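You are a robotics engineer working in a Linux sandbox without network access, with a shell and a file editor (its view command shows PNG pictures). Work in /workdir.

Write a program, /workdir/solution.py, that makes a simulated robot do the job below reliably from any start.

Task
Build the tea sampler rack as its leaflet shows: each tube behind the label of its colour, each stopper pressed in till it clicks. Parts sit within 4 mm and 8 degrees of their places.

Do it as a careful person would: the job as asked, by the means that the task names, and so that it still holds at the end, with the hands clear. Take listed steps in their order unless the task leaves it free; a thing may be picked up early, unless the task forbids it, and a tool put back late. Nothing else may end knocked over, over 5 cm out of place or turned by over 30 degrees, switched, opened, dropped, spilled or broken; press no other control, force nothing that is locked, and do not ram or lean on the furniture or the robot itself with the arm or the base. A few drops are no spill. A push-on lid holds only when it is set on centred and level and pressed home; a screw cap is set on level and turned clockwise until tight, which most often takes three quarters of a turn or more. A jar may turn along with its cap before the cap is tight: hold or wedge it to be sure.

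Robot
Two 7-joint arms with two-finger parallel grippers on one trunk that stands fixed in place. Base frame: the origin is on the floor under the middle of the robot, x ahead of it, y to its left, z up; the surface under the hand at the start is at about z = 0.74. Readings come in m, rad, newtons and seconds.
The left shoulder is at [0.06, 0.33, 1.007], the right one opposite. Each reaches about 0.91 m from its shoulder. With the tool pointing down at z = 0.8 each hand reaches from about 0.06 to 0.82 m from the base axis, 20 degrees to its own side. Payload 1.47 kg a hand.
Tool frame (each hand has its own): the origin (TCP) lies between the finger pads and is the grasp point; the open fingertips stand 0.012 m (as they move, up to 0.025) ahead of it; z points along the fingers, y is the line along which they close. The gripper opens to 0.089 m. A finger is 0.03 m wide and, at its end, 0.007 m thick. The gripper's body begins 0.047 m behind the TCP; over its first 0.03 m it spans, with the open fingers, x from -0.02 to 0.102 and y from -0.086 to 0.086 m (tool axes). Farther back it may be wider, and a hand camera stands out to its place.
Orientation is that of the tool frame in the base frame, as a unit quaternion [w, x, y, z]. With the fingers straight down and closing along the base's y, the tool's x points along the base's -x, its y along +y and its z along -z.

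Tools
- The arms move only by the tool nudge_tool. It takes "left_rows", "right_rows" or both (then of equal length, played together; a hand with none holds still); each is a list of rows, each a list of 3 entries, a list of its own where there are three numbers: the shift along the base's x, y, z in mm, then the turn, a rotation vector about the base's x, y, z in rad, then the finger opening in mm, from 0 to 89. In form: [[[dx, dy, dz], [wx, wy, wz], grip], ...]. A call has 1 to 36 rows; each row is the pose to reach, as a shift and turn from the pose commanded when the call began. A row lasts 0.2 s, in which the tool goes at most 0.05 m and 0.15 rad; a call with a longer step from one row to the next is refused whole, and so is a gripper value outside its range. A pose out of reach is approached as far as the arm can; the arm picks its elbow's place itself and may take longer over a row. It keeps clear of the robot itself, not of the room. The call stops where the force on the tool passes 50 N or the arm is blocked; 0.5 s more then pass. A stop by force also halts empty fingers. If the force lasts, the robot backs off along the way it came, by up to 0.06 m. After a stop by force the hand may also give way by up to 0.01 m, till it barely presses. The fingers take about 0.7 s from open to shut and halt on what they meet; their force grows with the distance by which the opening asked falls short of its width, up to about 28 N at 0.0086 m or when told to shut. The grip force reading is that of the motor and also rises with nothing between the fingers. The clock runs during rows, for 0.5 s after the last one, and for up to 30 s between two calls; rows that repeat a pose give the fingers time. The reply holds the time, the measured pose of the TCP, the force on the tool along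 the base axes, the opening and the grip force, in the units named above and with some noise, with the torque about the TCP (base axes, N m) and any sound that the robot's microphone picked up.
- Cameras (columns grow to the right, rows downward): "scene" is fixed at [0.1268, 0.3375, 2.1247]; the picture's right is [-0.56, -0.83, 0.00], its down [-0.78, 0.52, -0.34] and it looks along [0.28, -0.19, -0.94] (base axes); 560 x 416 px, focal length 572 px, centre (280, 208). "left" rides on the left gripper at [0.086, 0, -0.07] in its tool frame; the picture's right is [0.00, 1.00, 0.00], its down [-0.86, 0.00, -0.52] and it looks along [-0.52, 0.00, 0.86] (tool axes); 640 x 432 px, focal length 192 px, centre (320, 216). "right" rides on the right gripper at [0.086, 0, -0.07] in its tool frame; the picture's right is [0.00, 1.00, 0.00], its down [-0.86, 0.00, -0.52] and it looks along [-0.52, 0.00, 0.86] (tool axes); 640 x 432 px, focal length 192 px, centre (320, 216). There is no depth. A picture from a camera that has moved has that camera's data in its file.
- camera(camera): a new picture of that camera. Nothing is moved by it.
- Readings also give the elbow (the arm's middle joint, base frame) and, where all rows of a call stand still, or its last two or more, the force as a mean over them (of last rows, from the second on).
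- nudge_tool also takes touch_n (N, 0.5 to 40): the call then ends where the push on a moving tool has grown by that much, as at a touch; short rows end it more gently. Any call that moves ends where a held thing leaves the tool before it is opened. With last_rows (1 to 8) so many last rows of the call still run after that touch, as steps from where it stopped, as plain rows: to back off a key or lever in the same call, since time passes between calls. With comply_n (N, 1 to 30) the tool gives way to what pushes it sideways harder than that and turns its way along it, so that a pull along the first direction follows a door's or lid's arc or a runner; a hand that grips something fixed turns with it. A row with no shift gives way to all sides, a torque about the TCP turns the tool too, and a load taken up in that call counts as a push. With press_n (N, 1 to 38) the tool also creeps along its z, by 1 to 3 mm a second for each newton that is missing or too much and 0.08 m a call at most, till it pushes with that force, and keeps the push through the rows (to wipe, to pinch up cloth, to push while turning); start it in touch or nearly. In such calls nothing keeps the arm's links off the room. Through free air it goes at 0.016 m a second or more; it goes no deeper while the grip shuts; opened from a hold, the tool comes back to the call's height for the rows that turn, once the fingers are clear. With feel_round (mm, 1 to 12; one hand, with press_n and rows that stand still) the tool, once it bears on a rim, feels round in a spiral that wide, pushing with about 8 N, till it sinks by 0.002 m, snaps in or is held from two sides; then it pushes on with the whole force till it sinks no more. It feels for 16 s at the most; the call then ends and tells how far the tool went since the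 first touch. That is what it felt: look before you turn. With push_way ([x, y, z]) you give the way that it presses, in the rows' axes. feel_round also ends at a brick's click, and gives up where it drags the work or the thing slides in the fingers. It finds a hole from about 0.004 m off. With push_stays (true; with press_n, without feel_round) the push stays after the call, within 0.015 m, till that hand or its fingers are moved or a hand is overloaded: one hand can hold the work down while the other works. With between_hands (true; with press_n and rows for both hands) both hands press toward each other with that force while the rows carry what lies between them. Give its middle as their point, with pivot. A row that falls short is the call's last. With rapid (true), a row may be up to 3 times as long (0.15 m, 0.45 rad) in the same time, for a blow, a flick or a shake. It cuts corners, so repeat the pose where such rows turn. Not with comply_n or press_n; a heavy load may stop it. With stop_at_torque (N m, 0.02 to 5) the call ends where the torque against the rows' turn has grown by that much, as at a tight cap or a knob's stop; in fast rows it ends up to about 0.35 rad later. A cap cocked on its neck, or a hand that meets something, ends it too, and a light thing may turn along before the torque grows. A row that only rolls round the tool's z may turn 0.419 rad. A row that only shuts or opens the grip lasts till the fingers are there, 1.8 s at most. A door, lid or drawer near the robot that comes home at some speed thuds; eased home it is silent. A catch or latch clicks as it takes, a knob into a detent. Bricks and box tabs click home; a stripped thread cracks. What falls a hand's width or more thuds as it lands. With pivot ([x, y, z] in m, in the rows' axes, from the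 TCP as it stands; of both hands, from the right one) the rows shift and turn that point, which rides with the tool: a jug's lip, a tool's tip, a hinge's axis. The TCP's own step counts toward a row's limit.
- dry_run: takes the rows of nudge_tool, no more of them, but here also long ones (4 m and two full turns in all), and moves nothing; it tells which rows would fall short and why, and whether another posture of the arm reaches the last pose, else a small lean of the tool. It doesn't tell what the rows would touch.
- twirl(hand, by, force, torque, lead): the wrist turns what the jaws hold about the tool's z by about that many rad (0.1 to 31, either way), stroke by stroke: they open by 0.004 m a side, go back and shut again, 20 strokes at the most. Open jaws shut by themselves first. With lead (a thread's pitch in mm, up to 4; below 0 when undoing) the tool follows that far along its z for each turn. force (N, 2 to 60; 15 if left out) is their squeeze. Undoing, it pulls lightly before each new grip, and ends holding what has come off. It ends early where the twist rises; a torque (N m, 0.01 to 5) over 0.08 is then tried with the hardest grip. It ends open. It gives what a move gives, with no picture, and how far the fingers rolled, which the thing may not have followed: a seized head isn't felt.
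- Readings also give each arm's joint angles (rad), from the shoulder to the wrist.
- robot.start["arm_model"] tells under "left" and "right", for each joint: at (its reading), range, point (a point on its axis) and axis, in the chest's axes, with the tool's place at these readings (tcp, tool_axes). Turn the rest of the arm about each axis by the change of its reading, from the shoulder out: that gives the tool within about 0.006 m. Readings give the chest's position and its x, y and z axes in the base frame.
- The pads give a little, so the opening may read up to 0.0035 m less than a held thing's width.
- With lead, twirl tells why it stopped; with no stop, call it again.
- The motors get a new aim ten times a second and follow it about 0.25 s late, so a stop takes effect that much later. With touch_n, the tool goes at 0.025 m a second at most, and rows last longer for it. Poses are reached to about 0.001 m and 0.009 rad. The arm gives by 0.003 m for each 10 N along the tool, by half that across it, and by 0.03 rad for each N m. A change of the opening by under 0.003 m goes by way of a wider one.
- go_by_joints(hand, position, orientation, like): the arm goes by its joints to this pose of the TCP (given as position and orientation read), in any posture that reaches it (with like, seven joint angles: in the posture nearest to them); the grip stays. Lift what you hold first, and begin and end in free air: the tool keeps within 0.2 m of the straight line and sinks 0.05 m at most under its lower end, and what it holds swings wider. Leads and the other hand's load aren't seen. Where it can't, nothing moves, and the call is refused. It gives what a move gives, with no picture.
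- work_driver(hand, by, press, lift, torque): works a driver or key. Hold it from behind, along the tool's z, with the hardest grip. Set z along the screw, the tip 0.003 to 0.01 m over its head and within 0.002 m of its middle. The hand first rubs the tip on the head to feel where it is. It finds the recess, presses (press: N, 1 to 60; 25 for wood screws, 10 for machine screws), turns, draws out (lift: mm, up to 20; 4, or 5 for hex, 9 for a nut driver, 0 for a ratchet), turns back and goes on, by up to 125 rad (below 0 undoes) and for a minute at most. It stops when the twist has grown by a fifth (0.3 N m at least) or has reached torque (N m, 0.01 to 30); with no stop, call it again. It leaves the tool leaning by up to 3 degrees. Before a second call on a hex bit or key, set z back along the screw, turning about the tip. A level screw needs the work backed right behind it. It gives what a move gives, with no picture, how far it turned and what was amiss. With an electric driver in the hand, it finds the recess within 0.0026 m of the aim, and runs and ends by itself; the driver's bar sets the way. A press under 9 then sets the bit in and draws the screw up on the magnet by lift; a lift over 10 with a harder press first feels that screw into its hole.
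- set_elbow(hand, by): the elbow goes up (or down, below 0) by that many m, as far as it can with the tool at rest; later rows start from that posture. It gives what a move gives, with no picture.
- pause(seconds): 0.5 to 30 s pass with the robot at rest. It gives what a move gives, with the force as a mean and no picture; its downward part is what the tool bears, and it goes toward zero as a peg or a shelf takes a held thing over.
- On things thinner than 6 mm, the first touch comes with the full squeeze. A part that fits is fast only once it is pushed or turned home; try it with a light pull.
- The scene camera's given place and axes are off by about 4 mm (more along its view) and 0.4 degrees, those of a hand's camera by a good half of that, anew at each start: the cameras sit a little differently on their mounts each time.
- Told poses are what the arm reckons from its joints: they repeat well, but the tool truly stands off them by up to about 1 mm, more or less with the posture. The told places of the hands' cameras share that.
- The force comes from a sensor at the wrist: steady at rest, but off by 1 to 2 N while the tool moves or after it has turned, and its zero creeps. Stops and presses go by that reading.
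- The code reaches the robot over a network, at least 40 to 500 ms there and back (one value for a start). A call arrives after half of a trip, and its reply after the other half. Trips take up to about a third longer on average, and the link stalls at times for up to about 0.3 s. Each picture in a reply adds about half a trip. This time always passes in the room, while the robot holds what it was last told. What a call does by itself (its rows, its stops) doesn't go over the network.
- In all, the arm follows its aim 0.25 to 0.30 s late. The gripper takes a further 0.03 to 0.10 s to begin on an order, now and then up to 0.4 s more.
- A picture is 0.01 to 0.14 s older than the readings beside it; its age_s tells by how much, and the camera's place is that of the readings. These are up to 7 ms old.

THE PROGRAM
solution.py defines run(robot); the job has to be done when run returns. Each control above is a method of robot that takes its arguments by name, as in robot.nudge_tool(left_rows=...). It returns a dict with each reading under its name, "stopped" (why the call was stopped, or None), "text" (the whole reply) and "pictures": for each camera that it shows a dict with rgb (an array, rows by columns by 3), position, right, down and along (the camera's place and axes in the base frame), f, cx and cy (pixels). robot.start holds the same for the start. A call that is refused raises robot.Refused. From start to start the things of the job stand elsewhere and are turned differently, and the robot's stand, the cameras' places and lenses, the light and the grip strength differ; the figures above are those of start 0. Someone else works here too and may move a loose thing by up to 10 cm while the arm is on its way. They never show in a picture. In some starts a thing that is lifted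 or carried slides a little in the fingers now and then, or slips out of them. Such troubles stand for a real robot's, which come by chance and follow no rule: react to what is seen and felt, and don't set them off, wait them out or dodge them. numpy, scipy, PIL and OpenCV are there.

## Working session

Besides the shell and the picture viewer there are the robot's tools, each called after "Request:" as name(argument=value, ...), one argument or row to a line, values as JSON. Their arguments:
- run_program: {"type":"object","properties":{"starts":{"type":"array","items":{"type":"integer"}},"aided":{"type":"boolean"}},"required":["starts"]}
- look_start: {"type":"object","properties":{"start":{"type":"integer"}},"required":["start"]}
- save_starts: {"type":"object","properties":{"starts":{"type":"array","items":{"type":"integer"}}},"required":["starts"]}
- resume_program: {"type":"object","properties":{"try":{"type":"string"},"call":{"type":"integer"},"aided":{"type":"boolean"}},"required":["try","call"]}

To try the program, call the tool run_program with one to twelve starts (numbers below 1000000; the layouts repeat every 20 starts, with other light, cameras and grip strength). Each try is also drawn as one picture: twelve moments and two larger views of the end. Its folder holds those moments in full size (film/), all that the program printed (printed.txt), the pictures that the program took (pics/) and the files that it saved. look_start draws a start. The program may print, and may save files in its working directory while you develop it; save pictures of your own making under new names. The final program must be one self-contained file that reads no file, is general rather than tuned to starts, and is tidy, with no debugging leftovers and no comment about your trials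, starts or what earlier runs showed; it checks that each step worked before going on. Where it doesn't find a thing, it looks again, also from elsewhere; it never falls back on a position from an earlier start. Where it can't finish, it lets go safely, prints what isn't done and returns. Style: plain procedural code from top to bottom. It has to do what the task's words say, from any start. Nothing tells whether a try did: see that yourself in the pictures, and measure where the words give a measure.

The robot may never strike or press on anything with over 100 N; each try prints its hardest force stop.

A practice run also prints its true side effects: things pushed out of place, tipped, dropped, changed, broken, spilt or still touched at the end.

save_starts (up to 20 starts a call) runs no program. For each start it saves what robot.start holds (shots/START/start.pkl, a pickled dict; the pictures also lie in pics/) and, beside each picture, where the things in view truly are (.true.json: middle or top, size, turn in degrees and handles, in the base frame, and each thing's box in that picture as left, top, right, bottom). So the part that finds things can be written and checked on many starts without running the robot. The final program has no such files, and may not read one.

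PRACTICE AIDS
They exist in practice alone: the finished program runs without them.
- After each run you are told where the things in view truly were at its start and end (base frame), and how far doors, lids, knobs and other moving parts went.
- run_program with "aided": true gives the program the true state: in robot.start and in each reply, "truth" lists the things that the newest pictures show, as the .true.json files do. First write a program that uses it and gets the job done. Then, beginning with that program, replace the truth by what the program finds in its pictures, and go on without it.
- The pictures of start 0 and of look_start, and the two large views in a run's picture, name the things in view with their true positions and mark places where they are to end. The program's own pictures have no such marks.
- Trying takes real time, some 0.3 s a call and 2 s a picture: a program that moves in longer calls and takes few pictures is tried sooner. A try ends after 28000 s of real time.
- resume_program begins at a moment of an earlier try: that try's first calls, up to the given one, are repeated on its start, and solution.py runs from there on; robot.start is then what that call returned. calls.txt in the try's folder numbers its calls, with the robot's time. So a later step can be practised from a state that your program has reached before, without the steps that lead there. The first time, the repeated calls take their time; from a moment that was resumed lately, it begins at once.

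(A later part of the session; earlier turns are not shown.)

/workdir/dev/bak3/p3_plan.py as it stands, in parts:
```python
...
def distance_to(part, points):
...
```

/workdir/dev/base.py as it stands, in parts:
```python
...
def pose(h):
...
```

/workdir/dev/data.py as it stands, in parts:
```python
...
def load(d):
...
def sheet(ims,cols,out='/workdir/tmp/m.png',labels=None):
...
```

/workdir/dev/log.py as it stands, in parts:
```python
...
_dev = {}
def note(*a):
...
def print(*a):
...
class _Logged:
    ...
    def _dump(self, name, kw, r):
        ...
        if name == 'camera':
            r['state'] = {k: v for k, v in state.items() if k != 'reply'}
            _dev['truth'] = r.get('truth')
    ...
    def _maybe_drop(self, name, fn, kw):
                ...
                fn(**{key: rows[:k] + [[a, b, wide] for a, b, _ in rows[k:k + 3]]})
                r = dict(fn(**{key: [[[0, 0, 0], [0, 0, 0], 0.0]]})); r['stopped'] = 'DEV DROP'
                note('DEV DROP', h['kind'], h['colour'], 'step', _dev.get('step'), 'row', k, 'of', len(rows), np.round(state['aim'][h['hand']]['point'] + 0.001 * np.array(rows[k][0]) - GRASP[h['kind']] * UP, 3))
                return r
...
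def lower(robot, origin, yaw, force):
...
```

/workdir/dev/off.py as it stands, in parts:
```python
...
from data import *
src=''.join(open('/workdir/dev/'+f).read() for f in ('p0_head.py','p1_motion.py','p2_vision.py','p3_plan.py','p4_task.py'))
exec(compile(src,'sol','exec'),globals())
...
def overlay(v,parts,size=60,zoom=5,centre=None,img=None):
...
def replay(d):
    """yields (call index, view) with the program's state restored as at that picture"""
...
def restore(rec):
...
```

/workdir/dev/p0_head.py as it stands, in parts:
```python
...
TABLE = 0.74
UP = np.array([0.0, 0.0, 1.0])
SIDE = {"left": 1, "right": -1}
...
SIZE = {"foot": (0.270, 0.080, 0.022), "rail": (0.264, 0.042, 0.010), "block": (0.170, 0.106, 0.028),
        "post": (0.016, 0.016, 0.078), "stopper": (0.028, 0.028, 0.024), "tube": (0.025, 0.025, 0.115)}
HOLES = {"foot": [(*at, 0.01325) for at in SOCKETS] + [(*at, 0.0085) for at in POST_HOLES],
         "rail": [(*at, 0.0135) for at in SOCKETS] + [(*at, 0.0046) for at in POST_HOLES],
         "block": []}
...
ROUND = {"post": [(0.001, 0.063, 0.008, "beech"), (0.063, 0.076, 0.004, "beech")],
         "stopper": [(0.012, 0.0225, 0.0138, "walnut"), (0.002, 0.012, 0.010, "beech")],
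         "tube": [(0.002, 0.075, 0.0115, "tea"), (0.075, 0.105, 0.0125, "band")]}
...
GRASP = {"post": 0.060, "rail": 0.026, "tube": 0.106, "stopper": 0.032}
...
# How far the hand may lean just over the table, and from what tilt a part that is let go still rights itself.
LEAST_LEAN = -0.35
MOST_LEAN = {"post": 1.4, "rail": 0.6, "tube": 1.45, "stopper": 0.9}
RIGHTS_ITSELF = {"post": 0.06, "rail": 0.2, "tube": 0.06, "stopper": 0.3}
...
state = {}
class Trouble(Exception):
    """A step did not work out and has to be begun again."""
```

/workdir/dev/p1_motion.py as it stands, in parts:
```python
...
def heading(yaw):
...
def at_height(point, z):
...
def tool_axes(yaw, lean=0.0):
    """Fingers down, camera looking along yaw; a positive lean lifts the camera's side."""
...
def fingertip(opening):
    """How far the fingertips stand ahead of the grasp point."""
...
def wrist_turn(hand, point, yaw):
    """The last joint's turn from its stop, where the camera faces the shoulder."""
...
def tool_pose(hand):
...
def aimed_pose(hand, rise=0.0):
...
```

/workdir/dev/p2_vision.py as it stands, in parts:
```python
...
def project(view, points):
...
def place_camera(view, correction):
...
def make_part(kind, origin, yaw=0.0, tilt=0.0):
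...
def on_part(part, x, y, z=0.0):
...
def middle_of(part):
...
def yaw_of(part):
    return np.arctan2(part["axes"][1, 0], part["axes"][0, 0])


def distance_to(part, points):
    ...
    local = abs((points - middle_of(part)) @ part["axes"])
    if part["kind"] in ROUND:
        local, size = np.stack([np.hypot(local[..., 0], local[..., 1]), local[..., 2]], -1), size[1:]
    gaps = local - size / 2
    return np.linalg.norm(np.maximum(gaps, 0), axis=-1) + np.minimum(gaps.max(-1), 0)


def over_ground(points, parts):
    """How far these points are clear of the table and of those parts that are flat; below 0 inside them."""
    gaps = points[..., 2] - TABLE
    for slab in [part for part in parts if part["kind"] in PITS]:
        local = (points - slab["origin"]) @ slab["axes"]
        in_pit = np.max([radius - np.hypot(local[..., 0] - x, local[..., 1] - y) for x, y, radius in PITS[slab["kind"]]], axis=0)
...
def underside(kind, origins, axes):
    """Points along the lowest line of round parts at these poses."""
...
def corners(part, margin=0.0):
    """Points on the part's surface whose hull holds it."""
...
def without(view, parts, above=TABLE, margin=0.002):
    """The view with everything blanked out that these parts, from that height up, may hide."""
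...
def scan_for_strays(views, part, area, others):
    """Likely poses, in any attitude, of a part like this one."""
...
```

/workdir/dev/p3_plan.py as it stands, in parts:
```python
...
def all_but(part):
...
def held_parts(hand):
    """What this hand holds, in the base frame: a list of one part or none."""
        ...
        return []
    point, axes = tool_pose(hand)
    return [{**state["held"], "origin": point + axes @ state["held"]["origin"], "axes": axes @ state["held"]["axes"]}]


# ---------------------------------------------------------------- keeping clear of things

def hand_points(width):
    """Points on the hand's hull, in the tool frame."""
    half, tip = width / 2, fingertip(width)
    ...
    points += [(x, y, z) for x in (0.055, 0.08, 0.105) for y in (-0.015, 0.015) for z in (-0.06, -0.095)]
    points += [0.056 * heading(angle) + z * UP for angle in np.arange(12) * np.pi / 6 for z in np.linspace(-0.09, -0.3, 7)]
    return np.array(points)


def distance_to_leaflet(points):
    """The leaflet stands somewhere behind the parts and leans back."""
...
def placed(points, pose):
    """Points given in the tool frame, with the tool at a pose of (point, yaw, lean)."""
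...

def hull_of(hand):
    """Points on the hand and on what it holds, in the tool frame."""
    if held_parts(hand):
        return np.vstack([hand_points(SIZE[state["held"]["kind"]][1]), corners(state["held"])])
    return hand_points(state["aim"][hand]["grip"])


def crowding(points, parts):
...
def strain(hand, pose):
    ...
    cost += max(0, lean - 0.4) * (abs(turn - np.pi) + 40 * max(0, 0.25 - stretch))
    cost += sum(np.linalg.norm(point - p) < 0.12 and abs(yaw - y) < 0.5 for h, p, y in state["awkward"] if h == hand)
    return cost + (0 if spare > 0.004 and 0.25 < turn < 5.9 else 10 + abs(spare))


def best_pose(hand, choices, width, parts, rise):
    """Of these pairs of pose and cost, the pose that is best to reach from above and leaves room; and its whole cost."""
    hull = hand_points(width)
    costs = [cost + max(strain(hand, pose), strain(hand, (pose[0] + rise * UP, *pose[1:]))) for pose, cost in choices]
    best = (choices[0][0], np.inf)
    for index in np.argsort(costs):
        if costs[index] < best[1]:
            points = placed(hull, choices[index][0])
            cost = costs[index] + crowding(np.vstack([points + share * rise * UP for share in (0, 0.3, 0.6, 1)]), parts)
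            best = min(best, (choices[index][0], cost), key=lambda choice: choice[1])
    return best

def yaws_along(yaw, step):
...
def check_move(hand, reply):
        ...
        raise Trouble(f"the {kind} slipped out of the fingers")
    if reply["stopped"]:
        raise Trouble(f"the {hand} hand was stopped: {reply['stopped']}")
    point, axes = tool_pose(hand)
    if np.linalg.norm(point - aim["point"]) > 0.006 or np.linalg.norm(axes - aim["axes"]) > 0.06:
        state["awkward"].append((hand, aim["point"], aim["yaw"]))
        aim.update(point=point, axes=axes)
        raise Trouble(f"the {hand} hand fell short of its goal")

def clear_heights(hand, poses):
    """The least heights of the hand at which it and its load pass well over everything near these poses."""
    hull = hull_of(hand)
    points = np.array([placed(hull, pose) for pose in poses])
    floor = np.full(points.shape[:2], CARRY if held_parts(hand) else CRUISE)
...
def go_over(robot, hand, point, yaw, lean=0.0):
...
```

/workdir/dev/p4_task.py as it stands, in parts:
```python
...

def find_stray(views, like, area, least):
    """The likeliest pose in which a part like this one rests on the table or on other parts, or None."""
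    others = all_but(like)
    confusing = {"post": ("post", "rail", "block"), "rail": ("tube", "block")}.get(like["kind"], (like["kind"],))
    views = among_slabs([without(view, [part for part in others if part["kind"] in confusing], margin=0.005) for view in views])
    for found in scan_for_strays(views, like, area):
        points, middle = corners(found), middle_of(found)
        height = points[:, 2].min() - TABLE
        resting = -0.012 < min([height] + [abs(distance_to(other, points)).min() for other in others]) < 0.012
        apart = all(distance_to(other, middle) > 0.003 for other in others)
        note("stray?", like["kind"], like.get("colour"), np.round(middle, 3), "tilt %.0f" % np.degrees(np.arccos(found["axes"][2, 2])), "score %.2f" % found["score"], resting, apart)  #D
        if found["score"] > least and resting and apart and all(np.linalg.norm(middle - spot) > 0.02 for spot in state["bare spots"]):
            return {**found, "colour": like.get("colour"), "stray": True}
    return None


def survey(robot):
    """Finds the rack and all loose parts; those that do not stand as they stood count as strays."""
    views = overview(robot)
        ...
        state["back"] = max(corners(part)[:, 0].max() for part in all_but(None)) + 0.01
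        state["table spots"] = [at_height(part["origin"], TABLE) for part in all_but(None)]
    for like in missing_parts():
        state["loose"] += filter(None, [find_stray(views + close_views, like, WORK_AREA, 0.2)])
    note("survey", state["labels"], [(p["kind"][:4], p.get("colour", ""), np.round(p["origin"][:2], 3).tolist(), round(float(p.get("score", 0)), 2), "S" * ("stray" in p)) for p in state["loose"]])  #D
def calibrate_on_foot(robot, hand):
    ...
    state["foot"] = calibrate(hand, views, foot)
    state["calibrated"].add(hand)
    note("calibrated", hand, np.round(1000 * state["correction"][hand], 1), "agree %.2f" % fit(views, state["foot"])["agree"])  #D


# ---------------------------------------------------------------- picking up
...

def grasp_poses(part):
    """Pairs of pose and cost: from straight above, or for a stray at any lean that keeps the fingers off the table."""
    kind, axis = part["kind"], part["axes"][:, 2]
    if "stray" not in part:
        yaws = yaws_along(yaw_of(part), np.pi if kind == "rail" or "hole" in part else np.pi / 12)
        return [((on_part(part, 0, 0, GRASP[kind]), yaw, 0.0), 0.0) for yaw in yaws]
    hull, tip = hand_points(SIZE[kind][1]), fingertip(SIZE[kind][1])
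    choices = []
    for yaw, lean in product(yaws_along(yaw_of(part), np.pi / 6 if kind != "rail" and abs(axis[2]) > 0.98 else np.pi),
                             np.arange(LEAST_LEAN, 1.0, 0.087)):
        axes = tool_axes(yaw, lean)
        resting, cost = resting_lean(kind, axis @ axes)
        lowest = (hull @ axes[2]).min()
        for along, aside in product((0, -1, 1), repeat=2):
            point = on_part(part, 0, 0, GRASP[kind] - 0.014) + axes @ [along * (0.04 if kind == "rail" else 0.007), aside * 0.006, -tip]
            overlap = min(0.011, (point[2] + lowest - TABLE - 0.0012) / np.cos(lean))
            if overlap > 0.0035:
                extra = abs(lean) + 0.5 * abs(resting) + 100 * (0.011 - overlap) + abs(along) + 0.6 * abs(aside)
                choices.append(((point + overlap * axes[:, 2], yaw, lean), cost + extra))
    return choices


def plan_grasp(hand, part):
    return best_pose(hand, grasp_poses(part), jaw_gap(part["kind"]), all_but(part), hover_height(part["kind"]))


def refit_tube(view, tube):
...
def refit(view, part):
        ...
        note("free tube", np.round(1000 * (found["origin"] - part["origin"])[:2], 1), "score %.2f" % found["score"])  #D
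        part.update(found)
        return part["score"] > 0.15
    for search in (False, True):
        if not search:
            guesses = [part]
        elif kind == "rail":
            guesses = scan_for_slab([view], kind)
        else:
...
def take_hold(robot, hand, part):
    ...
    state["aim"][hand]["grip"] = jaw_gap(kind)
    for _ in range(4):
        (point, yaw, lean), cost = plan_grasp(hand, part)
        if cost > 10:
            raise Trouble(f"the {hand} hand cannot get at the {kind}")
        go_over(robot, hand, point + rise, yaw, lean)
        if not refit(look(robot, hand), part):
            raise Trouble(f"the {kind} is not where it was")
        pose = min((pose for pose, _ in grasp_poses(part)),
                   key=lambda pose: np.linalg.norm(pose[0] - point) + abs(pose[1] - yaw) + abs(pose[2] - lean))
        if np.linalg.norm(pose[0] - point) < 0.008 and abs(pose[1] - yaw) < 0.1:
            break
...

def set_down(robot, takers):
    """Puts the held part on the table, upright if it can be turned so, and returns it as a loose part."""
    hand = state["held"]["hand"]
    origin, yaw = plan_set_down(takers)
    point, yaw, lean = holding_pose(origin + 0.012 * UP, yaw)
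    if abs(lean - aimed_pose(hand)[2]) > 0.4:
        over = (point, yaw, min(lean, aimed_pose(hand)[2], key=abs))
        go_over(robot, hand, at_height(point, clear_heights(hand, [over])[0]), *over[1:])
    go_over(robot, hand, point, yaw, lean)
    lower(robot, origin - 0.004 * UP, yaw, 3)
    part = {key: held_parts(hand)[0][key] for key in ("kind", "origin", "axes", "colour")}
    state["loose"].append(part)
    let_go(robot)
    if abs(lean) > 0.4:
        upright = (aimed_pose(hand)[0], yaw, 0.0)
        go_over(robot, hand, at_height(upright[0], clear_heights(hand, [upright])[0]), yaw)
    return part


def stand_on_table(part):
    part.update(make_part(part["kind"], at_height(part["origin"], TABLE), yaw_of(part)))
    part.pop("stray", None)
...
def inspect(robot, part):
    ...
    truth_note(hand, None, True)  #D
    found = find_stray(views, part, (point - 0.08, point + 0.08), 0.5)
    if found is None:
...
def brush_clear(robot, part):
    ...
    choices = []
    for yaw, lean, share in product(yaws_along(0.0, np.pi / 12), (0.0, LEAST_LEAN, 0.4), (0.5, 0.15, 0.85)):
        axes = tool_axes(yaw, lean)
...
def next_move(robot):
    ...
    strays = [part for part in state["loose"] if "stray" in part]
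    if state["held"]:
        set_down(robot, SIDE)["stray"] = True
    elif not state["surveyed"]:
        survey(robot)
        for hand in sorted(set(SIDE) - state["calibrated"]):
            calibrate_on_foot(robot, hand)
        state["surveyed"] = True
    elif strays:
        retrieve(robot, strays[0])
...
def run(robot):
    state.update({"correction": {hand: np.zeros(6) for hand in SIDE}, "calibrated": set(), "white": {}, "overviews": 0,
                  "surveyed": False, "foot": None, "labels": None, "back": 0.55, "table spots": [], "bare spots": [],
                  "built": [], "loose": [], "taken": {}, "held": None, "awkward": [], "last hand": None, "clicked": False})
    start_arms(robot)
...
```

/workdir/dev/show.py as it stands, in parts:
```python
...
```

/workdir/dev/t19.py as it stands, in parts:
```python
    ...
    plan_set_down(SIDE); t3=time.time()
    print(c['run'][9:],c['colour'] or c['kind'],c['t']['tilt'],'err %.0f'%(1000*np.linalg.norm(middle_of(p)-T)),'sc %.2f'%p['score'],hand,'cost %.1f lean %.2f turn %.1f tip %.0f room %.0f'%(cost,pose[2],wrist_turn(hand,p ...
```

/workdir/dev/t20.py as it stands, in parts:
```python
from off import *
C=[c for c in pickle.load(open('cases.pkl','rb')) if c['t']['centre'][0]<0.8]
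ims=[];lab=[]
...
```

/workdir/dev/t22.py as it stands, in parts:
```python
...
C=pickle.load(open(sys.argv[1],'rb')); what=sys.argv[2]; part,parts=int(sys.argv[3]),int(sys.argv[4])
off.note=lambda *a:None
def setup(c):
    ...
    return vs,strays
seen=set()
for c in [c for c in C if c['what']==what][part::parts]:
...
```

```bash
cd /workdir/runs; cat 0*/notes.txt | grep -c 'TRUTH held'; python3 - <<'E'
import glob,re,numpy as np
for f in sorted(glob.glob('0*/notes.txt')):
    for l in open(f):
        m=re.search(r'TRUTH held (\w+) \[(.*?)\] tilt (\d+)',l)
        if m:
            e=np.array(m.group(2).split(),float)
            if np.abs(e).max()>2.2 or int(m.group(3))>2: print(f[:12],l.strip())
E
grep -l "slipped\|left the tool" 0*/notes.txt | tr '\n' ' '; cat ../dev/slides.py
```

```text
210
008_start2/n [51] TRUTH held post [ 2.4 -1.  -0.3] tilt 1
008_start5/n [246] TRUTH held stopper [ 2.2 -0.1 -1.3] tilt 15
011_start16/ [313] TRUTH held tube [ 45.3 119.6   2.9] tilt 0
011_start7/n [35] TRUTH held post [-2.3  0.8  0.8] tilt 0
011_start7/n [52] TRUTH held post [-3.2  0.5 -1.2] tilt 0
011_start7/n [90] TRUTH held rail [-2.4  0.1  0.2] tilt 0
011_start7/n [136] TRUTH held tube [-2.4 -0.5 -0.3] tilt 0
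011_start7/n [153] TRUTH held tube [-2.4  0.1 -0.7] tilt 0
011_start7/n [220] TRUTH held stopper [-2.6 -0.5 -0.1] tilt 0
011_start7/n [250] TRUTH held stopper [-2.2  0.2  2.3] tilt 0
011_start9/n [51] TRUTH held post [ 3.1  0.1 -0.6] tilt 0
012_start2/n [101] TRUTH held post [-2.3  0.2  5.4] tilt 5 thought 1
012_start2/n [215] TRUTH held post [-0.6  0.3  3.1] tilt 4 thought 0
012_start3/n [85] TRUTH held post [-1.   0.7  4.5] tilt 5 thought 1
008_start6/notes.txt 008_start7/notes.txt 011_start16/notes.txt 011_start18/notes.txt 012_start0/notes.txt 012_start13/notes.txt 012_start18/notes.txt 012_start2/notes.txt 012_start3/notes.txt 012_start8/notes.txt import re,sys,glob
for d in sorted(glob.glob('/workdir/runs/%s*'%sys.argv[1])):
    out=[]
    for l in open(d+'/notes.txt'):
        m=re.match(r'\[(\d+)\] TRUTH held (\w+) \[(.*?)\] tilt (\d+)',l)
        if m:
            e=[float(x) for x in m[3].split()]
            if max(map(abs,e))>2.2 or int(m[4])>1: out.append('%s %s %s t%s'%(m[1],m[2],e,m[4]))
        elif 'heard=' in l and 'heard=None' not in l and 'snap' not in l: out.append(l.strip()[:60])
        elif 'left the tool' in l: out.append(l.split()[0]+'LEFT')
    print(d[14:],'; '.join(out))
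```

```bash
cd /workdir/runs; grep -E '^\[(23[5-9]|24[0-9]|25[0-9])\]' 008_start5/notes.txt | cut -c1-170; echo; grep -h 'TRUTH held' 008_start5/notes.txt | cut -c1-60; for d in 008_start6 008_start7; do grep -B6 -A1 -m1 "slipped\|left the tool" $d/notes.txt | cut -c1-150; done; cd ../dev; python3 show.py 008_start5:246,242
```

```text
[242] rack rail [ 0.7 -1.8] -0.06 deg agree 0.64 of 184
[242] survey ['red', 'cream', 'green', 'yellow', 'blue'] [('bloc', '', [0.383, 0.305], 0.0), ('tube', 'cream', [0.373, 0.37], 0.48)]
[246] TRUTH held stopper [ 2.2 -0.1 -1.3] tilt 15
[246] rack rail [0.2 0.4] -0.20 deg agree 0.94 of 31
[246] place stopper right turn 1.95 cost 0.66 [0.099, 0.258, 0.93, 2.011, -0.257, 0.981, -1.007]
[247]    t=515.1 heard=None stopped=stopped in row 5 (right hand): the force on the tool changed by as much as was asked; the commanded 
[247] lower [-0.   0.4  8.6] sag [-0.2 -0.4] [0.1, 0.1, 1.0] True None
[248]    t=517.1 heard=None stopped=stopped in row 6 (right hand): the force on the tool changed by as much as was asked; the commanded 
[248] lower [ 1.1  0.6 24.6] sag [-0.3 -0.9] [-0.3, 0.0, 1.6] True None
[249] lean [-0.1, -0.2, 3.6] [0.3449, 0.0848, 0.9065]
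[250]    t=520.8 heard=None stopped=stopped in row 6 (right hand): the force on the tool changed by as much as was asked; the commanded 
[250] lower [ 0.2 -1.  16.3] sag [-0.8 -1. ] [1.0, -0.2, 2.6] True None
[251] lean [1.2, -0.2, 5.7] [0.3454, 0.0847, 0.8986]
[252] feel  None [[-0.0002, -0.0008, -0.0041]]
[253]    t=541.8 heard=snap stopped=None
[253] lower [0.4 0.5 3.2] sag [-1.   0.1] [-1.1, -2.2, 16.0] False snap
[256] TRUTH seat stopper [ 5.3 -2.4 12.5] tilt 5

[34] TRUTH held post [ 0.6 -0.4  0.3] tilt 0
[51] TRUTH held post [ 1.3  0.4 -0.2] tilt 0
[69] TRUTH held rail [-0.2 -0.1 -0.2] tilt 0
[72] TRUTH held rail [ 0.  -0.6  0.1] tilt 0
[87] TRUTH held tube [-0.1 -0.7 -0.2] tilt 0
[104] TRUTH held tube [-0.4 -0.7 -0.2] tilt 0
[119] TRUTH held tube [-0.4  0.6 -0.1] tilt 0
[134] TRUTH held tube [-0.3 -0.2 -0.6] tilt 0
[149] TRUTH held tube [-0.8  0.1 -0.2] tilt 0
[167] TRUTH held stopper [ 0.2 -0.3  0. ] tilt 1
[182] TRUTH held stopper [ 0.7  0.3 -0.2] tilt 1
[197] TRUTH held stopper [ 0.3  0.3 -0.2] tilt 0
[212] TRUTH held stopper [ 0.8 -0.3  0.2] tilt 0
[227] TRUTH held stopper [ 1.5  0.1 -0. ] tilt 1
[246] TRUTH held stopper [ 2.2 -0.1 -1.3] tilt 15
[40] TRUTH seat post [-1.1  0.4  0. ] tilt 0
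[40] == post (0.1185, 0.0) t=84
[43] post  [ 1.2 -0.2] agree 1.00 of 95 score 0.92
[43] pick post right turn 1.52 cost 0.26 room 0.055 [0.403, -0.85, 0.089, 3.005, 0.075, 0.986, -1.672]
[45] post  [-0.2 -0.3] agree 0.80 of 101 score 0.85
[46] opening 0.0161
[49]    t=104.9 heard=thud stopped=stopped in row 9 (right hand): the held thing left the tool; the commanded pose is now the measured 
[49] PRINT Trouble: the post slipped out of the fingers.
[18] calibrated left [ 1.7 -3.  -5.2  2.6  2.6  0.4] agree 1.00
[25] calibrated right [-0.4 -0.4 -2.8 -1.9 -0.6 -1. ] agree 1.00
[28] post  [-1.6 -1.5] agree 1.00 of 95 score 0.75
[28] pick post right turn 1.06 cost 0.30 room 0.017 [0.208, -0.951, 0.08, 3.047, 0.072, 1.047, -2.135]
[30] post  [ 0.7 -1.5] agree 0.80 of 101 score 0.74
[31] opening 0.0155
[33]    t=64.9 heard=thud stopped=stopped in row 15 (right hand): the held thing left the tool; the commanded pose is now the measured
[33] PRINT Trouble: the post slipped out of the fingers.
```

View /workdir/tmp/m.png

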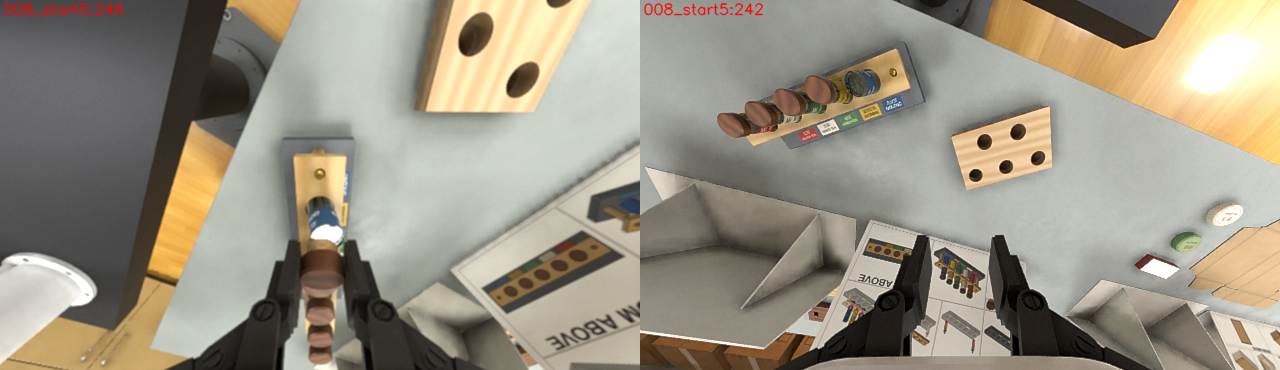

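```bash
cd /workdir/dev; python3 - <<'E'
def sub(f, *pairs):
    p=open(f).read()
    for a,b in pairs:
        assert p.count(a)==1,(f,p.count(a),a)
        p=p.replace(a,b)
    open(f,'w').write(p)
def between(f,a,b,new):
    p=open(f).read(); i=p.index(a); j=p.index(b,i); open(f,'w').write(p[:i]+new+p[j:])
sub('p0_head.py',('LEAST_LEAN = -0.35','LEAST_LEAN = -0.6'),('{"post": 1.4, "rail": 0.6, "tube": 1.45, "stopper": 0.9}','{"post": 1.15, "rail": 0.6, "tube": 1.3, "stopper": 0.9}'))
sub('p3_plan.py',
('''def hand_points(width):
    """Points on the hand's hull, in the tool frame."""''','''def hand_points(width, lean=0.0):
    """Points on the hand's hull, in the tool frame; where it leans far, the wrist's motors count too."""'''),
('''for z in np.linspace(-0.09, -0.3, 7)]
''','''for z in np.linspace(-0.09, -0.3, 7)]
    if abs(lean) > 0.5:
        points += [radius * heading(angle) - 0.247 * UP for angle in np.arange(24) * np.pi / 12 for radius in (0.1, 0.14)]
'''),
('''def hull_of(hand):''','''def hull_of(hand, lean):'''),
('''hand_points(SIZE[state["held"]["kind"]][1]), corners''','''hand_points(SIZE[state["held"]["kind"]][1], lean), corners'''),
('''    return hand_points(state["aim"][hand]["grip"])''','''    return hand_points(state["aim"][hand]["grip"], lean)'''),
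('''    hull = hand_points(width)
''',''),
('''            points = placed(hull, choices[index][0])
            cost = costs[index] + crowding(np.vstack([points + share * rise * UP for share in (0, 0.3, 0.6, 1)]), parts)
            best = min(best, (choices[index][0], cost), key=lambda choice: choice[1])''','''            pose = choices[index][0]
            points = placed(hand_points(width, pose[2]), pose)
            cost = costs[index] + crowding(np.vstack([points + share * rise * UP for share in (0, 0.3, 0.6, 1)]), parts)
            best = min(best, (pose, cost), key=lambda choice: choice[1])'''),
('''    cost += sum(np.linalg.norm(point - p) < 0.12''','''    cost += 2 * sum(np.linalg.norm(point - p) < 0.12'''),
('''    if reply["stopped"]:
        raise Trouble(f"the {hand} hand was stopped: {reply['stopped']}")
    point, axes = tool_pose(hand)
    if np.linalg.norm(point - aim["point"]) > 0.006 or np.linalg.norm(axes - aim["axes"]) > 0.06:
        state["awkward"].append((hand, aim["point"], aim["yaw"]))
        aim.update(point=point, axes=axes)
        raise Trouble(f"the {hand} hand fell short of its goal")''','''    point, axes = tool_pose(hand)
    if reply["stopped"] or np.linalg.norm(point - aim["point"]) > 0.006 or np.linalg.norm(axes - aim["axes"]) > 0.06:
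        state["awkward"].append((hand, aim["point"], aim["yaw"]))
        aim.update(point=point, axes=axes)
        raise Trouble(f"the {hand} hand fell short of its goal ({reply['stopped'] or 'out of reach'})")'''),
('''    hull = hull_of(hand)
    points =''','''    hull = hull_of(hand, max(abs(pose[2]) for pose in poses))
    points ='''),
('''        hull = hull_of(hand)
        for pull''','''        hull = hull_of(hand, max(abs(lean), abs(start[2])))
        for pull'''))
between('p4_task.py','def find_stray(','def survey(','''def find_stray(views, like, area, least):
    """The likeliest pose in which a part like this one rests on the table or on other parts, or None."""
    others = all_but(like)
    confusing = {"post": ("post", "rail", "block"), "rail": ("tube", "block")}.get(like["kind"], (like["kind"],))
    views = among_slabs([without(view, [part for part in others if part["kind"] in confusing], margin=0.005) for view in views])
    best = None
    for found in scan_for_strays(views, like, area, others):
        points, middle = corners(found), middle_of(found)
        resting = -0.012 < min([points[:, 2].min() - TABLE] + [abs(distance_to(other, points)).min() for other in others]) < 0.008
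        apart = over_ground(middle, others) > 0 and all(distance_to(other, middle) > -0.003 for other in others if other["kind"] in ROUND)
        score = found["score"] - 0.25 * sum(np.linalg.norm(middle - spot) < 0.02 for spot in state["bare spots"])
        if score > 0.3: note("stray?", like["kind"], like.get("colour"), np.round(middle, 3), "tilt %.0f" % np.degrees(np.arccos(found["axes"][2, 2])), "score %.2f" % score, resting, apart)  #D
        if score > least and resting and apart and distance_to_leaflet(middle) > -0.07:
            best, least = {**found, "colour": like.get("colour"), "stray": True}, score
    return best


''')
sub('p4_task.py',
('''        state["table spots"] = [at_height(part["origin"], TABLE) for part in all_but(None)]
''','''        state["table spots"] = [at_height(part["origin"], TABLE) for part in all_but(None)]
        state["first views"] = [without(view, [part for part in state["loose"] if part["kind"] != "block"]) for view in views]
'''),
('''    state["calibrated"].add(hand)
''','''    state["calibrated"].add(hand)
    for view in state["first views"]:
        place_camera(view, state["correction"][view["hand"]])
'''))
between('p4_task.py','def grasp_poses(','def plan_grasp(','''def grasp_poses(part):
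    """Pairs of pose and cost: from straight above, or for a stray at any lean and as deep as the ground lets the fingers go."""
    kind, axis = part["kind"], part["axes"][:, 2]
    if "stray" not in part:
        yaws = yaws_along(yaw_of(part), np.pi if kind == "rail" or "hole" in part else np.pi / 12)
        return [((on_part(part, 0, 0, GRASP[kind]), yaw, 0.0), 0.0) for yaw in yaws]
    slabs = [other for other in all_but(part) if other["kind"] in HOLES]
    overlaps = np.arange(0.011, 0.0035, -0.0007)
    choices = []
    for yaw, lean in product(yaws_along(yaw_of(part), np.pi / 6 if kind != "rail" and abs(axis[2]) > 0.98 else np.pi),
                             np.arange(LEAST_LEAN, 1.0, 0.075)):
        axes = tool_axes(yaw, lean)
        hull = hand_points(SIZE[kind][1], lean) @ axes.T
        resting, cost = resting_lean(kind, axis @ axes)
        for along, aside in product((0, -1, 1), repeat=2):
            offset = [along * (0.04 if kind == "rail" else 0.009), aside * 0.006, -fingertip(SIZE[kind][1])]
            points = on_part(part, 0, 0, GRASP[kind] - 0.014) + axes @ offset + overlaps[:, None] * axes[:, 2]
            body = points[:, None] + hull
            room = np.min([body[..., 2] - TABLE] + [distance_to(slab, body) for slab in slabs], axis=(0, 2))
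            for index in np.flatnonzero(room > 0.0012)[:1]:
                extra = abs(lean) + 0.5 * abs(resting) + 0.07 * index + 0.5 * abs(along) + 0.6 * abs(aside)
                choices.append(((points[index], yaw, lean), cost + extra))
    return choices


''')
sub('p3_plan.py',('''    best = (choices[0][0], np.inf)
''','''    best = (aimed_pose(hand), np.inf)
'''))
between('p4_task.py','def set_down(','def stand_on_table(','''def set_down(robot, takers):
    """Puts the held part on the table, upright if it can be turned so, and returns it as a loose part."""
    hand = state["held"]["hand"]
    origin, yaw = plan_set_down(takers)
    point, yaw, lean = holding_pose(origin + 0.025 * UP, yaw)
    if abs(lean - aimed_pose(hand)[2]) > 0.4:
        over = (point, yaw, min(lean, aimed_pose(hand)[2], key=abs))
        go_over(robot, hand, at_height(point, clear_heights(hand, [over])[0]), *over[1:])
    go_over(robot, hand, point, yaw, lean)
    if lower(robot, origin - 0.008 * UP, yaw, 3) > 0.025 or "blocked" in str(state["reply"]["stopped"]):
        check_move(hand, state["reply"])
    part = {key: held_parts(hand)[0][key] for key in ("kind", "origin", "axes", "colour")}
    state["loose"].append(part)
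    let_go(robot)
    if abs(lean) > 0.4:
        upright = (aimed_pose(hand)[0], yaw, 0.0)
        go_over(robot, hand, at_height(upright[0], clear_heights(hand, [upright])[0]), yaw)
    return part


''')
sub('p4_task.py',
('''    found = find_stray(views, part, (point - 0.08, point + 0.08), 0.5)''','''    found = find_stray(views, part, (point - 0.08, point + 0.08), 0.4)'''),
('''    part.update(found)
    height = corners(part)[:, 2].min() - TABLE
    if height < 0.003:
        part["origin"] = part["origin"] - height * UP
''','''    part.update(found)
    if abs(part["axes"][2, 2]) < 0.09:
        part.update(make_part(part["kind"], at_height(part["origin"], middle_of(part)[2]), yaw_of(part), np.pi / 2))
    height = over_ground(corners(part), all_but(part)).min()
    if height < 0.006:
        part["origin"] = part["origin"] - height * UP
'''),
('(0.0, LEAST_LEAN, 0.4)','(0.0, -0.4, 0.4)'),
('''    try:
        if state["held"]:
            set_down(robot, SIDE)
        for hand in SIDE:
            park(robot, hand)
    except (Trouble, robot.Refused) as trouble:
        print(f"Trouble: {trouble}.")
''','''    for _ in range(4):
        try:
            if state["held"]:
                set_down(robot, SIDE)
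            for hand in SIDE:
                park(robot, hand)
        except (Trouble, robot.Refused) as trouble:
            print(f"Trouble: {trouble}.")
            back_off(robot)
'''),
('"bare spots": [],\n','"bare spots": [], "first views": [],\n'))
sub('log.py',
('''                r = dict(fn(**{key: [[[0, 0, 0], [0, 0, 0], 0.0]]})); r['stopped'] = 'DEV DROP\'''','''                r = dict(fn(**{key: [[[0, 0, z], [0, 0, 0], wide] for z in (20, 40, 60, 60)] + [[[0, 0, 60], [0, 0, 0], 0.0]]})); r['stopped'] = 'DEV DROP\''''),
("'step', _dev.get('step'), ",""),
("if k != 'reply'}","if k not in ('reply', 'first views')}"))
E
grep -n "yaw_of(part)" p4_task.py | head; sed -n '/^def inspect/,/^def brush/p' p4_task.py
```

```text
195:        yaws = yaws_along(yaw_of(part), np.pi if kind == "rail" or "hole" in part else np.pi / 12)
200:    for yaw, lean in product(yaws_along(yaw_of(part), np.pi / 6 if kind != "rail" and abs(axis[2]) > 0.98 else np.pi),
469:    part.update(make_part(part["kind"], at_height(part["origin"], TABLE), yaw_of(part)))
490:        part.update(make_part(part["kind"], at_height(part["origin"], middle_of(part)[2]), yaw_of(part), np.pi / 2))
def inspect(robot, part):
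    """Finds how a stray lies from three close views."""
    point = at_height(middle_of(part), CRUISE + 0.025)
    hand = nearer_hand(point)
    park(robot, OTHER[hand])
    state["aim"][hand]["grip"] = 0.06
    turns = sorted((0.5, 1.7, 2.9), reverse=bool(wrist_turn(hand, point, aimed_pose(hand)[1]) > 1.7))
    views = [look_from(robot, hand, point, turn) for turn in turns]
    truth_note(hand, None, True)  #D
    found = find_stray(views, part, (point - 0.08, point + 0.08), 0.4)
    if found is None:
        state["bare spots"].append(middle_of(part))
        raise Trouble(f"there is no {part['kind']} where one seemed to be")
    part.update(found)
    if abs(part["axes"][2, 2]) < 0.09:
        part.update(make_part(part["kind"], at_height(part["origin"], middle_of(part)[2]), yaw_of(part), np.pi / 2))
    height = over_ground(corners(part), all_but(part)).min()
    if height < 0.006:
        part["origin"] = part["origin"] - height * UP


def brush_clear(robot, part):
```

```bash
cd /workdir/dev; cat > ed.py <<'E'
def sub(f, *pairs):
    p=open(f).read()
    for a,b in pairs:
        assert p.count(a)==1,(f,p.count(a),a)
        p=p.replace(a,b)
    open(f,'w').write(p)
def between(f,a,b,new):
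    p=open(f).read(); i=p.index(a); j=p.index(b,i); open(f,'w').write(p[:i]+new+p[j:])
E
python3 - <<'E'
from ed import *
sub('p2_vision.py',('np.arctan2(part["axes"][1, 0], part["axes"][0, 0])','np.arctan2(-part["axes"][0, 1], part["axes"][1, 1])'))
between('p4_task.py','''    if abs(part["axes"][2, 2]) < 0.09:''','def brush_clear','''    if part["kind"] in ROUND:
        if abs(part["axes"][2, 2]) < 0.09:
            part.update(make_part(part["kind"], at_height(part["origin"], middle_of(part)[2]), yaw_of(part), np.pi / 2))
        height = over_ground(underside(part["kind"], part["origin"], part["axes"][:, 2]), all_but(part)).min()
    else:
        height = over_ground(corners(part), all_but(part)).min()
    if height < 0.006:
        part["origin"] = part["origin"] - height * UP


''')
E
cat > t24.py <<'E'
from off import *
import off, time
part,parts=int(sys.argv[1]),int(sys.argv[2])
def plan(p,tag):
    off.note=lambda *a:None
    if p['kind'] in ROUND:
        if abs(p["axes"][2, 2]) < 0.09: p.update(make_part(p["kind"], at_height(p["origin"], middle_of(p)[2]), yaw_of(p), np.pi / 2))
        h=over_ground(underside(p["kind"], p["origin"], p["axes"][:, 2]), all_but(p)).min()
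        if h<0.006: p['origin']=p['origin']-h*UP
    state['loose'].append(p); t1=time.time()
    plans={h:plan_grasp(h,p) for h in SIDE}; hand=min(SIDE,key=lambda h:plans[h][1]); pose,cost=plans[hand]; t2=time.time()
    if cost>10: print(tag,'cost %.1f BRUSH'%cost); return
    A=tool_axes(*pose[1:]); up=p['axes'][:,2]@A
    state['held']={**make_part(p['kind'],(p['origin']-pose[0])@A*[1,0,1],0.0,np.arctan2(up[0],up[2])),'hand':hand}
    state['loose'].pop(); state['aim'][hand].update(point=pose[0],yaw=pose[1],lean=pose[2])
    L=[]
    off.note=lambda *a:L.extend(a)
    plan_set_down(SIDE); t3=time.time()
    print(tag,hand,'cost %.1f lean %.2f turn %.1f tip %.0f'%(cost,pose[2],wrist_turn(hand,pose[0],pose[1]),1000*(placed(hand_points(SIZE[p['kind']][1]),pose)[:,2].min()-TABLE)),'|',L[-1],'| %.1f %.1f'%(t2-t1,t3-t2),flush=True)
if sys.argv[3]=='009':
  for c in pickle.load(open('cases.pkl','rb'))[part::parts]:
    T=np.array(c['t']['centre'])
    if T[0]>0.8: continue
    off.note=lambda *a:None
    R=replay(c['run']); first=[R[k] for k in sorted(R)[:4]]; kn=R[sorted(R)[4]][1]['state']
    fv=[restore(r) for r in first]
    vs=[restore(r) for r in c['recs']]
    for v in fv: place_camera(v,state['correction'][v['hand']])
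    state['first views']=[without(v,[p for p in kn['loose'] if p['kind']!='block']) for v in fv]
    state.setdefault('awkward',[]); state.setdefault('table spots',[at_height(p['origin'],TABLE) for p in kn['loose']])
    tr={}
    for r in c['ov']+c['recs']:
        for t in r[1]['truth']: tr[(t['name'],tuple(np.round(np.array(t['centre'])/0.004)))]=t
    state['loose']=[]
    for t in tr.values():
        k=t['name'].split()[-1]
        if k in SIZE and k!='foot' and t['tilt']<3 and np.linalg.norm(np.array(t['centre'])-T)>0.005:
            o=np.array(t['centre']); 
            if k=='block': o[2]=TABLE+0.014
            state['loose'].append({**make_part(k,o-SIZE[k][2]/2*UP,np.radians(t['yaw'])),'colour':t['name'].split()[0] if k=='tube' else None})
    like={'kind':c['kind'],'colour':c['colour']}
    p=find_stray(vs,like,(T-0.05,T+0.05),0.2); tag='%s %s t%d'%(c['run'][9:],c['colour'] or c['kind'],c['t']['tilt'])
    if p is None: print(tag,'NONE'); continue
    plan(p,tag+'/%.0f e%.0f s%.2f'%(np.degrees(np.arccos(p['axes'][2,2])),1000*np.linalg.norm(middle_of(p)-T),p['score']))
else:
  exec(open('t22.py').read().split("off.note=lambda *a:None")[1].split("seen=set()")[0])
  for c in [c for c in pickle.load(open(sys.argv[3],'rb')) if c['what']=='inspect'][part::parts]:
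    off.note=lambda *a:None
    vs,strays=setup(c); state['bare spots']=[]
    s=[p for p in c['after']['loose'] if 'stray' in p][0]; pt=middle_of(s)
    strays=[t for t in strays if np.hypot(*(pt-t['centre'])[:2])<0.06]
    if len(strays)!=1 or not strays[0]['tilt']: continue
    p=find_stray(vs,s,(pt-0.08,pt+0.08),0.4); t=strays[0]; tag='%s:%d t%d z%.3f'%(c['run'][9:],c['i'],t['tilt'],t['centre'][2])
    if p is None: print(tag,'NONE'); continue
    plan(p,tag+' e%.0f s%.2f'%(1000*np.linalg.norm(middle_of(p)-t['centre']),p['score']))
E
(python3 t24.py 0 1 009 > ../tmp/a.txt 2>&1 &  python3 t24.py 0 1 c012.pkl > ../tmp/b.txt 2>&1; wait); cat ../tmp/a.txt ../tmp/b.txt
```

```text
9 post t90/90 e2 s0.89 cost 15.2 BRUSH
9 post t90/89 e3 s0.80 cost 15.6 BRUSH
9 green t90/91 e3 s0.70 left cost 3.7 lean -0.53 turn 4.7 tip 2 | turn 3.23 lean 1.05 cost 0.85 | 1.6 0.5
9 blue t90/93 e2 s0.95 right cost 1.7 lean -0.30 turn 1.6 tip 2 | turn 3.27 lean 1.27 cost 1.51 | 1.8 0.5
9 stopper t180/175 e1 s0.73 right cost 6.8 lean -0.00 turn 2.8 tip 2 | turn 3.27 lean 0.90 cost 0.96 | 8.6 0.5
10 post t90/95 e3 s0.91 left cost 8.5 lean -0.00 turn 1.2 tip 2 | turn 2.12 lean -0.00 cost 1.01 | 1.7 0.4
10 red t90/94 e3 s0.77 left cost 4.2 lean 0.30 turn 3.3 tip 2 | turn 1.92 lean 0.30 cost 0.88 | 1.7 0.4
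10 stopper t9/7 e3 s1.00 cost inf BRUSH
10 stopper t68/63 e2 s0.97 right cost 1.0 lean 0.30 turn 3.0 tip 1 | turn 1.52 lean -0.60 cost 0.55 | 1.7 0.4
10 stopper t68/70 e62 s0.99 left cost 1.3 lean -0.15 turn 1.5 tip 2 | turn 3.11 lean 0.90 cost 1.57 | 1.6 0.4
10 stopper t109/18 e39 s1.00 cost inf BRUSH
12 post t90/92 e2 s0.89 right cost 4.1 lean -0.45 turn 1.0 tip 2 | turn 3.15 lean 1.12 cost 1.06 | 1.2 0.5
12 post t90/89 e2 s0.91 right cost 4.1 lean -0.45 turn 4.3 tip 2 | turn 3.15 lean 1.12 cost 0.99 | 1.3 0.5
12 rail t12/12 e1 s1.00 left cost 0.9 lean -0.00 turn 2.1 tip 15 | turn 2.19 lean -0.09 cost 2.45 | 1.3 0.2
12 red t90/89 e1 s0.87 left cost 6.2 lean -0.30 turn 4.7 tip 2 | turn 3.17 lean 1.27 cost 1.51 | 1.7 0.5
12 cream t90/89 e1 s0.75 right cost 1.7 lean -0.30 turn 1.3 tip 2 | turn 3.15 lean 1.27 cost 1.52 | 1.2 0.4
12 stopper t69/68 e33 s0.90 right cost 0.9 lean -0.15 turn 1.7 tip 2 | turn 3.15 lean 0.90 cost 0.78 | 1.2 0.4
12 stopper t69/65 e2 s0.88 right cost 0.7 lean -0.23 turn 1.6 tip 2 | turn 3.15 lean 0.90 cost 0.82 | 1.2 0.4
13 post t90/92 e2 s0.99 left cost 2.9 lean -0.45 turn 1.7 tip 2 | turn 3.21 lean 1.12 cost 2.88 | 1.6 0.6
13 red t90/89 e1 s0.91 left cost 6.3 lean -0.30 turn 3.4 tip 2 | turn 3.25 lean 1.27 cost 1.62 | 2.2 0.5
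13 stopper t90/54 e2 s0.38 right cost 2.9 lean -0.60 turn 1.2 tip 24 | turn 1.26 lean 0.34 cost 0.71 | 2.1 0.4
13 stopper t68/60 e2 s0.97 right cost 7.4 lean 0.75 turn 0.5 tip 5 | turn 1.27 lean -0.30 cost 0.51 | 1.8 0.4
14 post t90/36 e32 s0.47 left cost 0.3 lean -0.00 turn 1.5 tip 30 | turn 2.53 lean 0.63 cost 1.32 | 1.6 0.4
14 post t106/117 e6 s1.00 left cost 4.1 lean -0.00 turn 1.0 tip 6 | turn 2.04 lean -0.46 cost 1.51 | 1.8 0.4
14 cream t90/91 e1 s0.90 left cost 3.4 lean -0.00 turn 3.2 tip 1 | turn 2.01 lean -0.00 cost 1.43 | 1.8 0.4
14 blue t97/99 e1 s0.86 left cost 2.5 lean -0.38 turn 3.9 tip 2 | turn 3.26 lean 1.30 cost 1.25 | 1.7 0.5
14 stopper t69/67 e0 s0.98 right cost 0.9 lean -0.23 turn 2.3 tip 1 | turn 2.91 lean 0.90 cost 1.26 | 1.7 0.4
15 rail t10/10 e1 s0.97 left cost 1.4 lean 0.22 turn 2.1 tip 30 | turn 3.16 lean 0.06 cost 1.89 | 1.3 0.2
15 red t90/89 e0 s0.86 left cost 6.2 lean -0.30 turn 4.6 tip 2 | turn 3.06 lean 1.27 cost 1.09 | 1.6 0.5
15 cream t75/74 e1 s0.89 cost 12.9 BRUSH
15 stopper t68/61 e3 s0.99 left cost 1.0 lean -0.00 turn 1.5 tip 6 | turn 3.06 lean 0.90 cost 1.36 | 1.2 0.4
15 stopper t68/61 e2 s1.00 right cost 1.0 lean -0.15 turn 4.1 tip 3 | turn 2.90 lean 0.90 cost 0.98 | 1.2 0.4
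15 stopper t68/60 e1 s0.99 left cost 4.5 lean 0.15 turn 0.8 tip 5 | turn 1.01 lean -0.60 cost 1.44 | 1.4 0.4
15 stopper t8/35 e7 s0.81 cost inf BRUSH
18:50 t90 z0.770 e1 s0.97 right cost 3.2 lean -0.45 turn 1.6 tip 17 | turn 3.00 lean 1.12 cost 1.71 | 1.7 0.4
18:62 t90 z0.770 e1 s0.95 right cost 3.6 lean -0.38 turn 1.5 tip 18 | turn 3.00 lean 1.15 cost 1.72 | 1.7 0.4
18:74 t90 z0.770 e1 s0.88 right cost 4.0 lean -0.45 turn 1.5 tip 24 | turn 3.00 lean 1.12 cost 1.77 | 1.6 0.4
18:161 t90 z0.748 e113 s0.99 right cost 4.0 lean -0.45 turn 1.5 tip 24 | turn 3.00 lean 1.12 cost 1.15 | 1.7 0.4
18:182 t90 z0.748 e3 s0.74 right cost 4.3 lean -0.00 turn 2.9 tip 2 | turn 2.30 lean -0.00 cost 1.15 | 1.5 0.3
2:78 t90 z0.748 e1 s0.98 cost 14.8 BRUSH
2:90 t90 z0.748 e2 s0.99 right cost 4.1 lean -0.45 turn 2.8 tip 2 | turn 2.91 lean 1.12 cost 1.07 | 1.7 0.5
2:160 t90 z0.748 e2 s0.98 right cost 2.4 lean -0.45 turn 0.7 tip 2 | turn 2.99 lean 1.12 cost 1.50 | 1.7 0.5
2:183 t90 z0.748 e2 s0.99 right cost 3.5 lean -0.45 turn 0.6 tip 2 | turn 2.99 lean 1.12 cost 1.51 | 1.7 0.4
2:204 t90 z0.748 e2 s0.98 right cost 3.4 lean -0.45 turn 0.6 tip 2 | turn 2.99 lean 1.12 cost 1.52 | 1.6 0.4
3:74 t90 z0.748 e1 s0.92 right cost 2.5 lean -0.45 turn 3.1 tip 2 | turn 3.45 lean 1.12 cost 2.63 | 1.5 0.4
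8:51 t90 z0.770 e2 s0.94 right cost 5.1 lean -0.00 turn 2.8 tip 24 | turn 1.49 lean -0.00 cost 1.03 | 1.7 0.3
8:65 t90 z0.770 e1 s0.96 right cost 4.4 lean -0.38 turn 2.8 tip 23 | turn 2.98 lean 1.15 cost 1.59 | 1.8 0.4
8:79 t90 z0.770 e2 s0.94 right cost 4.3 lean -0.38 turn 2.8 tip 23 | turn 2.98 lean 1.15 cost 1.59 | 1.6 0.4
8:119 t90 z0.770 e2 s0.91 right cost 4.0 lean -0.45 turn 2.8 tip 24 | turn 2.98 lean 1.12 cost 1.53 | 1.6 0.4
8:131 t90 z0.770 e1 s0.95 right cost 5.1 lean -0.00 turn 2.8 tip 24 | turn 1.49 lean -0.00 cost 1.06 | 1.9 0.3
8:146 t90 z0.770 e1 s0.91 right cost 5.1 lean -0.00 turn 2.8 tip 24 | turn 1.49 lean -0.00 cost 1.04 | 1.8 0.3
8:169 t90 z0.770 e1 s0.96 right cost 5.1 lean -0.00 turn 2.8 tip 24 | turn 1.49 lean -0.00 cost 1.04 | 1.8 0.3
8:184 t90 z0.770 e2 s0.89 right cost 4.2 lean -0.38 turn 2.8 tip 23 | turn 2.98 lean 1.15 cost 1.60 | 1.8 0.4
8:199 t90 z0.770 e2 s0.83 right cost 4.0 lean -0.45 turn 2.8 tip 24 | turn 2.98 lean 1.12 cost 1.51 | 1.6 0.4
8:209 t90 z0.770 e3 s0.80 right cost 5.1 lean -0.00 turn 2.8 tip 24 | turn 1.48 lean 0.13 cost 1.05 | 1.7 0.3
8:221 t90 z0.770 e4 s0.76 right cost 4.0 lean -0.45 turn 2.8 tip 24 | turn 2.98 lean 1.12 cost 1.51 | 1.7 0.4
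8:233 t90 z0.770 e2 s0.89 right cost 3.9 lean -0.45 turn 2.8 tip 24 | turn 2.98 lean 1.12 cost 1.48 | 1.8 0.4
```

```bash
cd /workdir/dev; python3 - <<'E'
from off import *
C=pickle.load(open('cases.pkl','rb')); ims=[];lab=[]
for c in C:
    k=(c['run'][9:],c['kind'],c['t']['tilt'])
    if k in [('10','stopper',9),('10','stopper',109),('15','stopper',8),('14','post',90),('14','post',106),('9','post',90),('15','tube',75),('13','stopper',90)]:
        print(k,c['t']['centre'])
        for r in c['recs'][:2]:
            v=restore(r); ims.append(overlay(v,[],size=110,zoom=2,centre=project(v,np.array(c['t']['centre'])))); lab.append(str(k))
sheet(ims,6,labels=lab)
E
```

```text
('9', 'post', 90) [0.527, -0.182, 0.748]
('9', 'post', 90) [0.673, -0.074, 0.748]
('10', 'stopper', 9) [0.448, -0.015, 0.763]
('10', 'stopper', 109) [0.458, 0.022, 0.769]
('13', 'stopper', 90) [0.382, -0.005, 0.776]
('14', 'post', 90) [0.195, -0.006, 0.748]
('14', 'post', 106) [0.408, 0.019, 0.754]
('15', 'tube', 75) [0.421, 0.108, 0.767]
('15', 'stopper', 8) [0.461, -0.037, 0.763]
```

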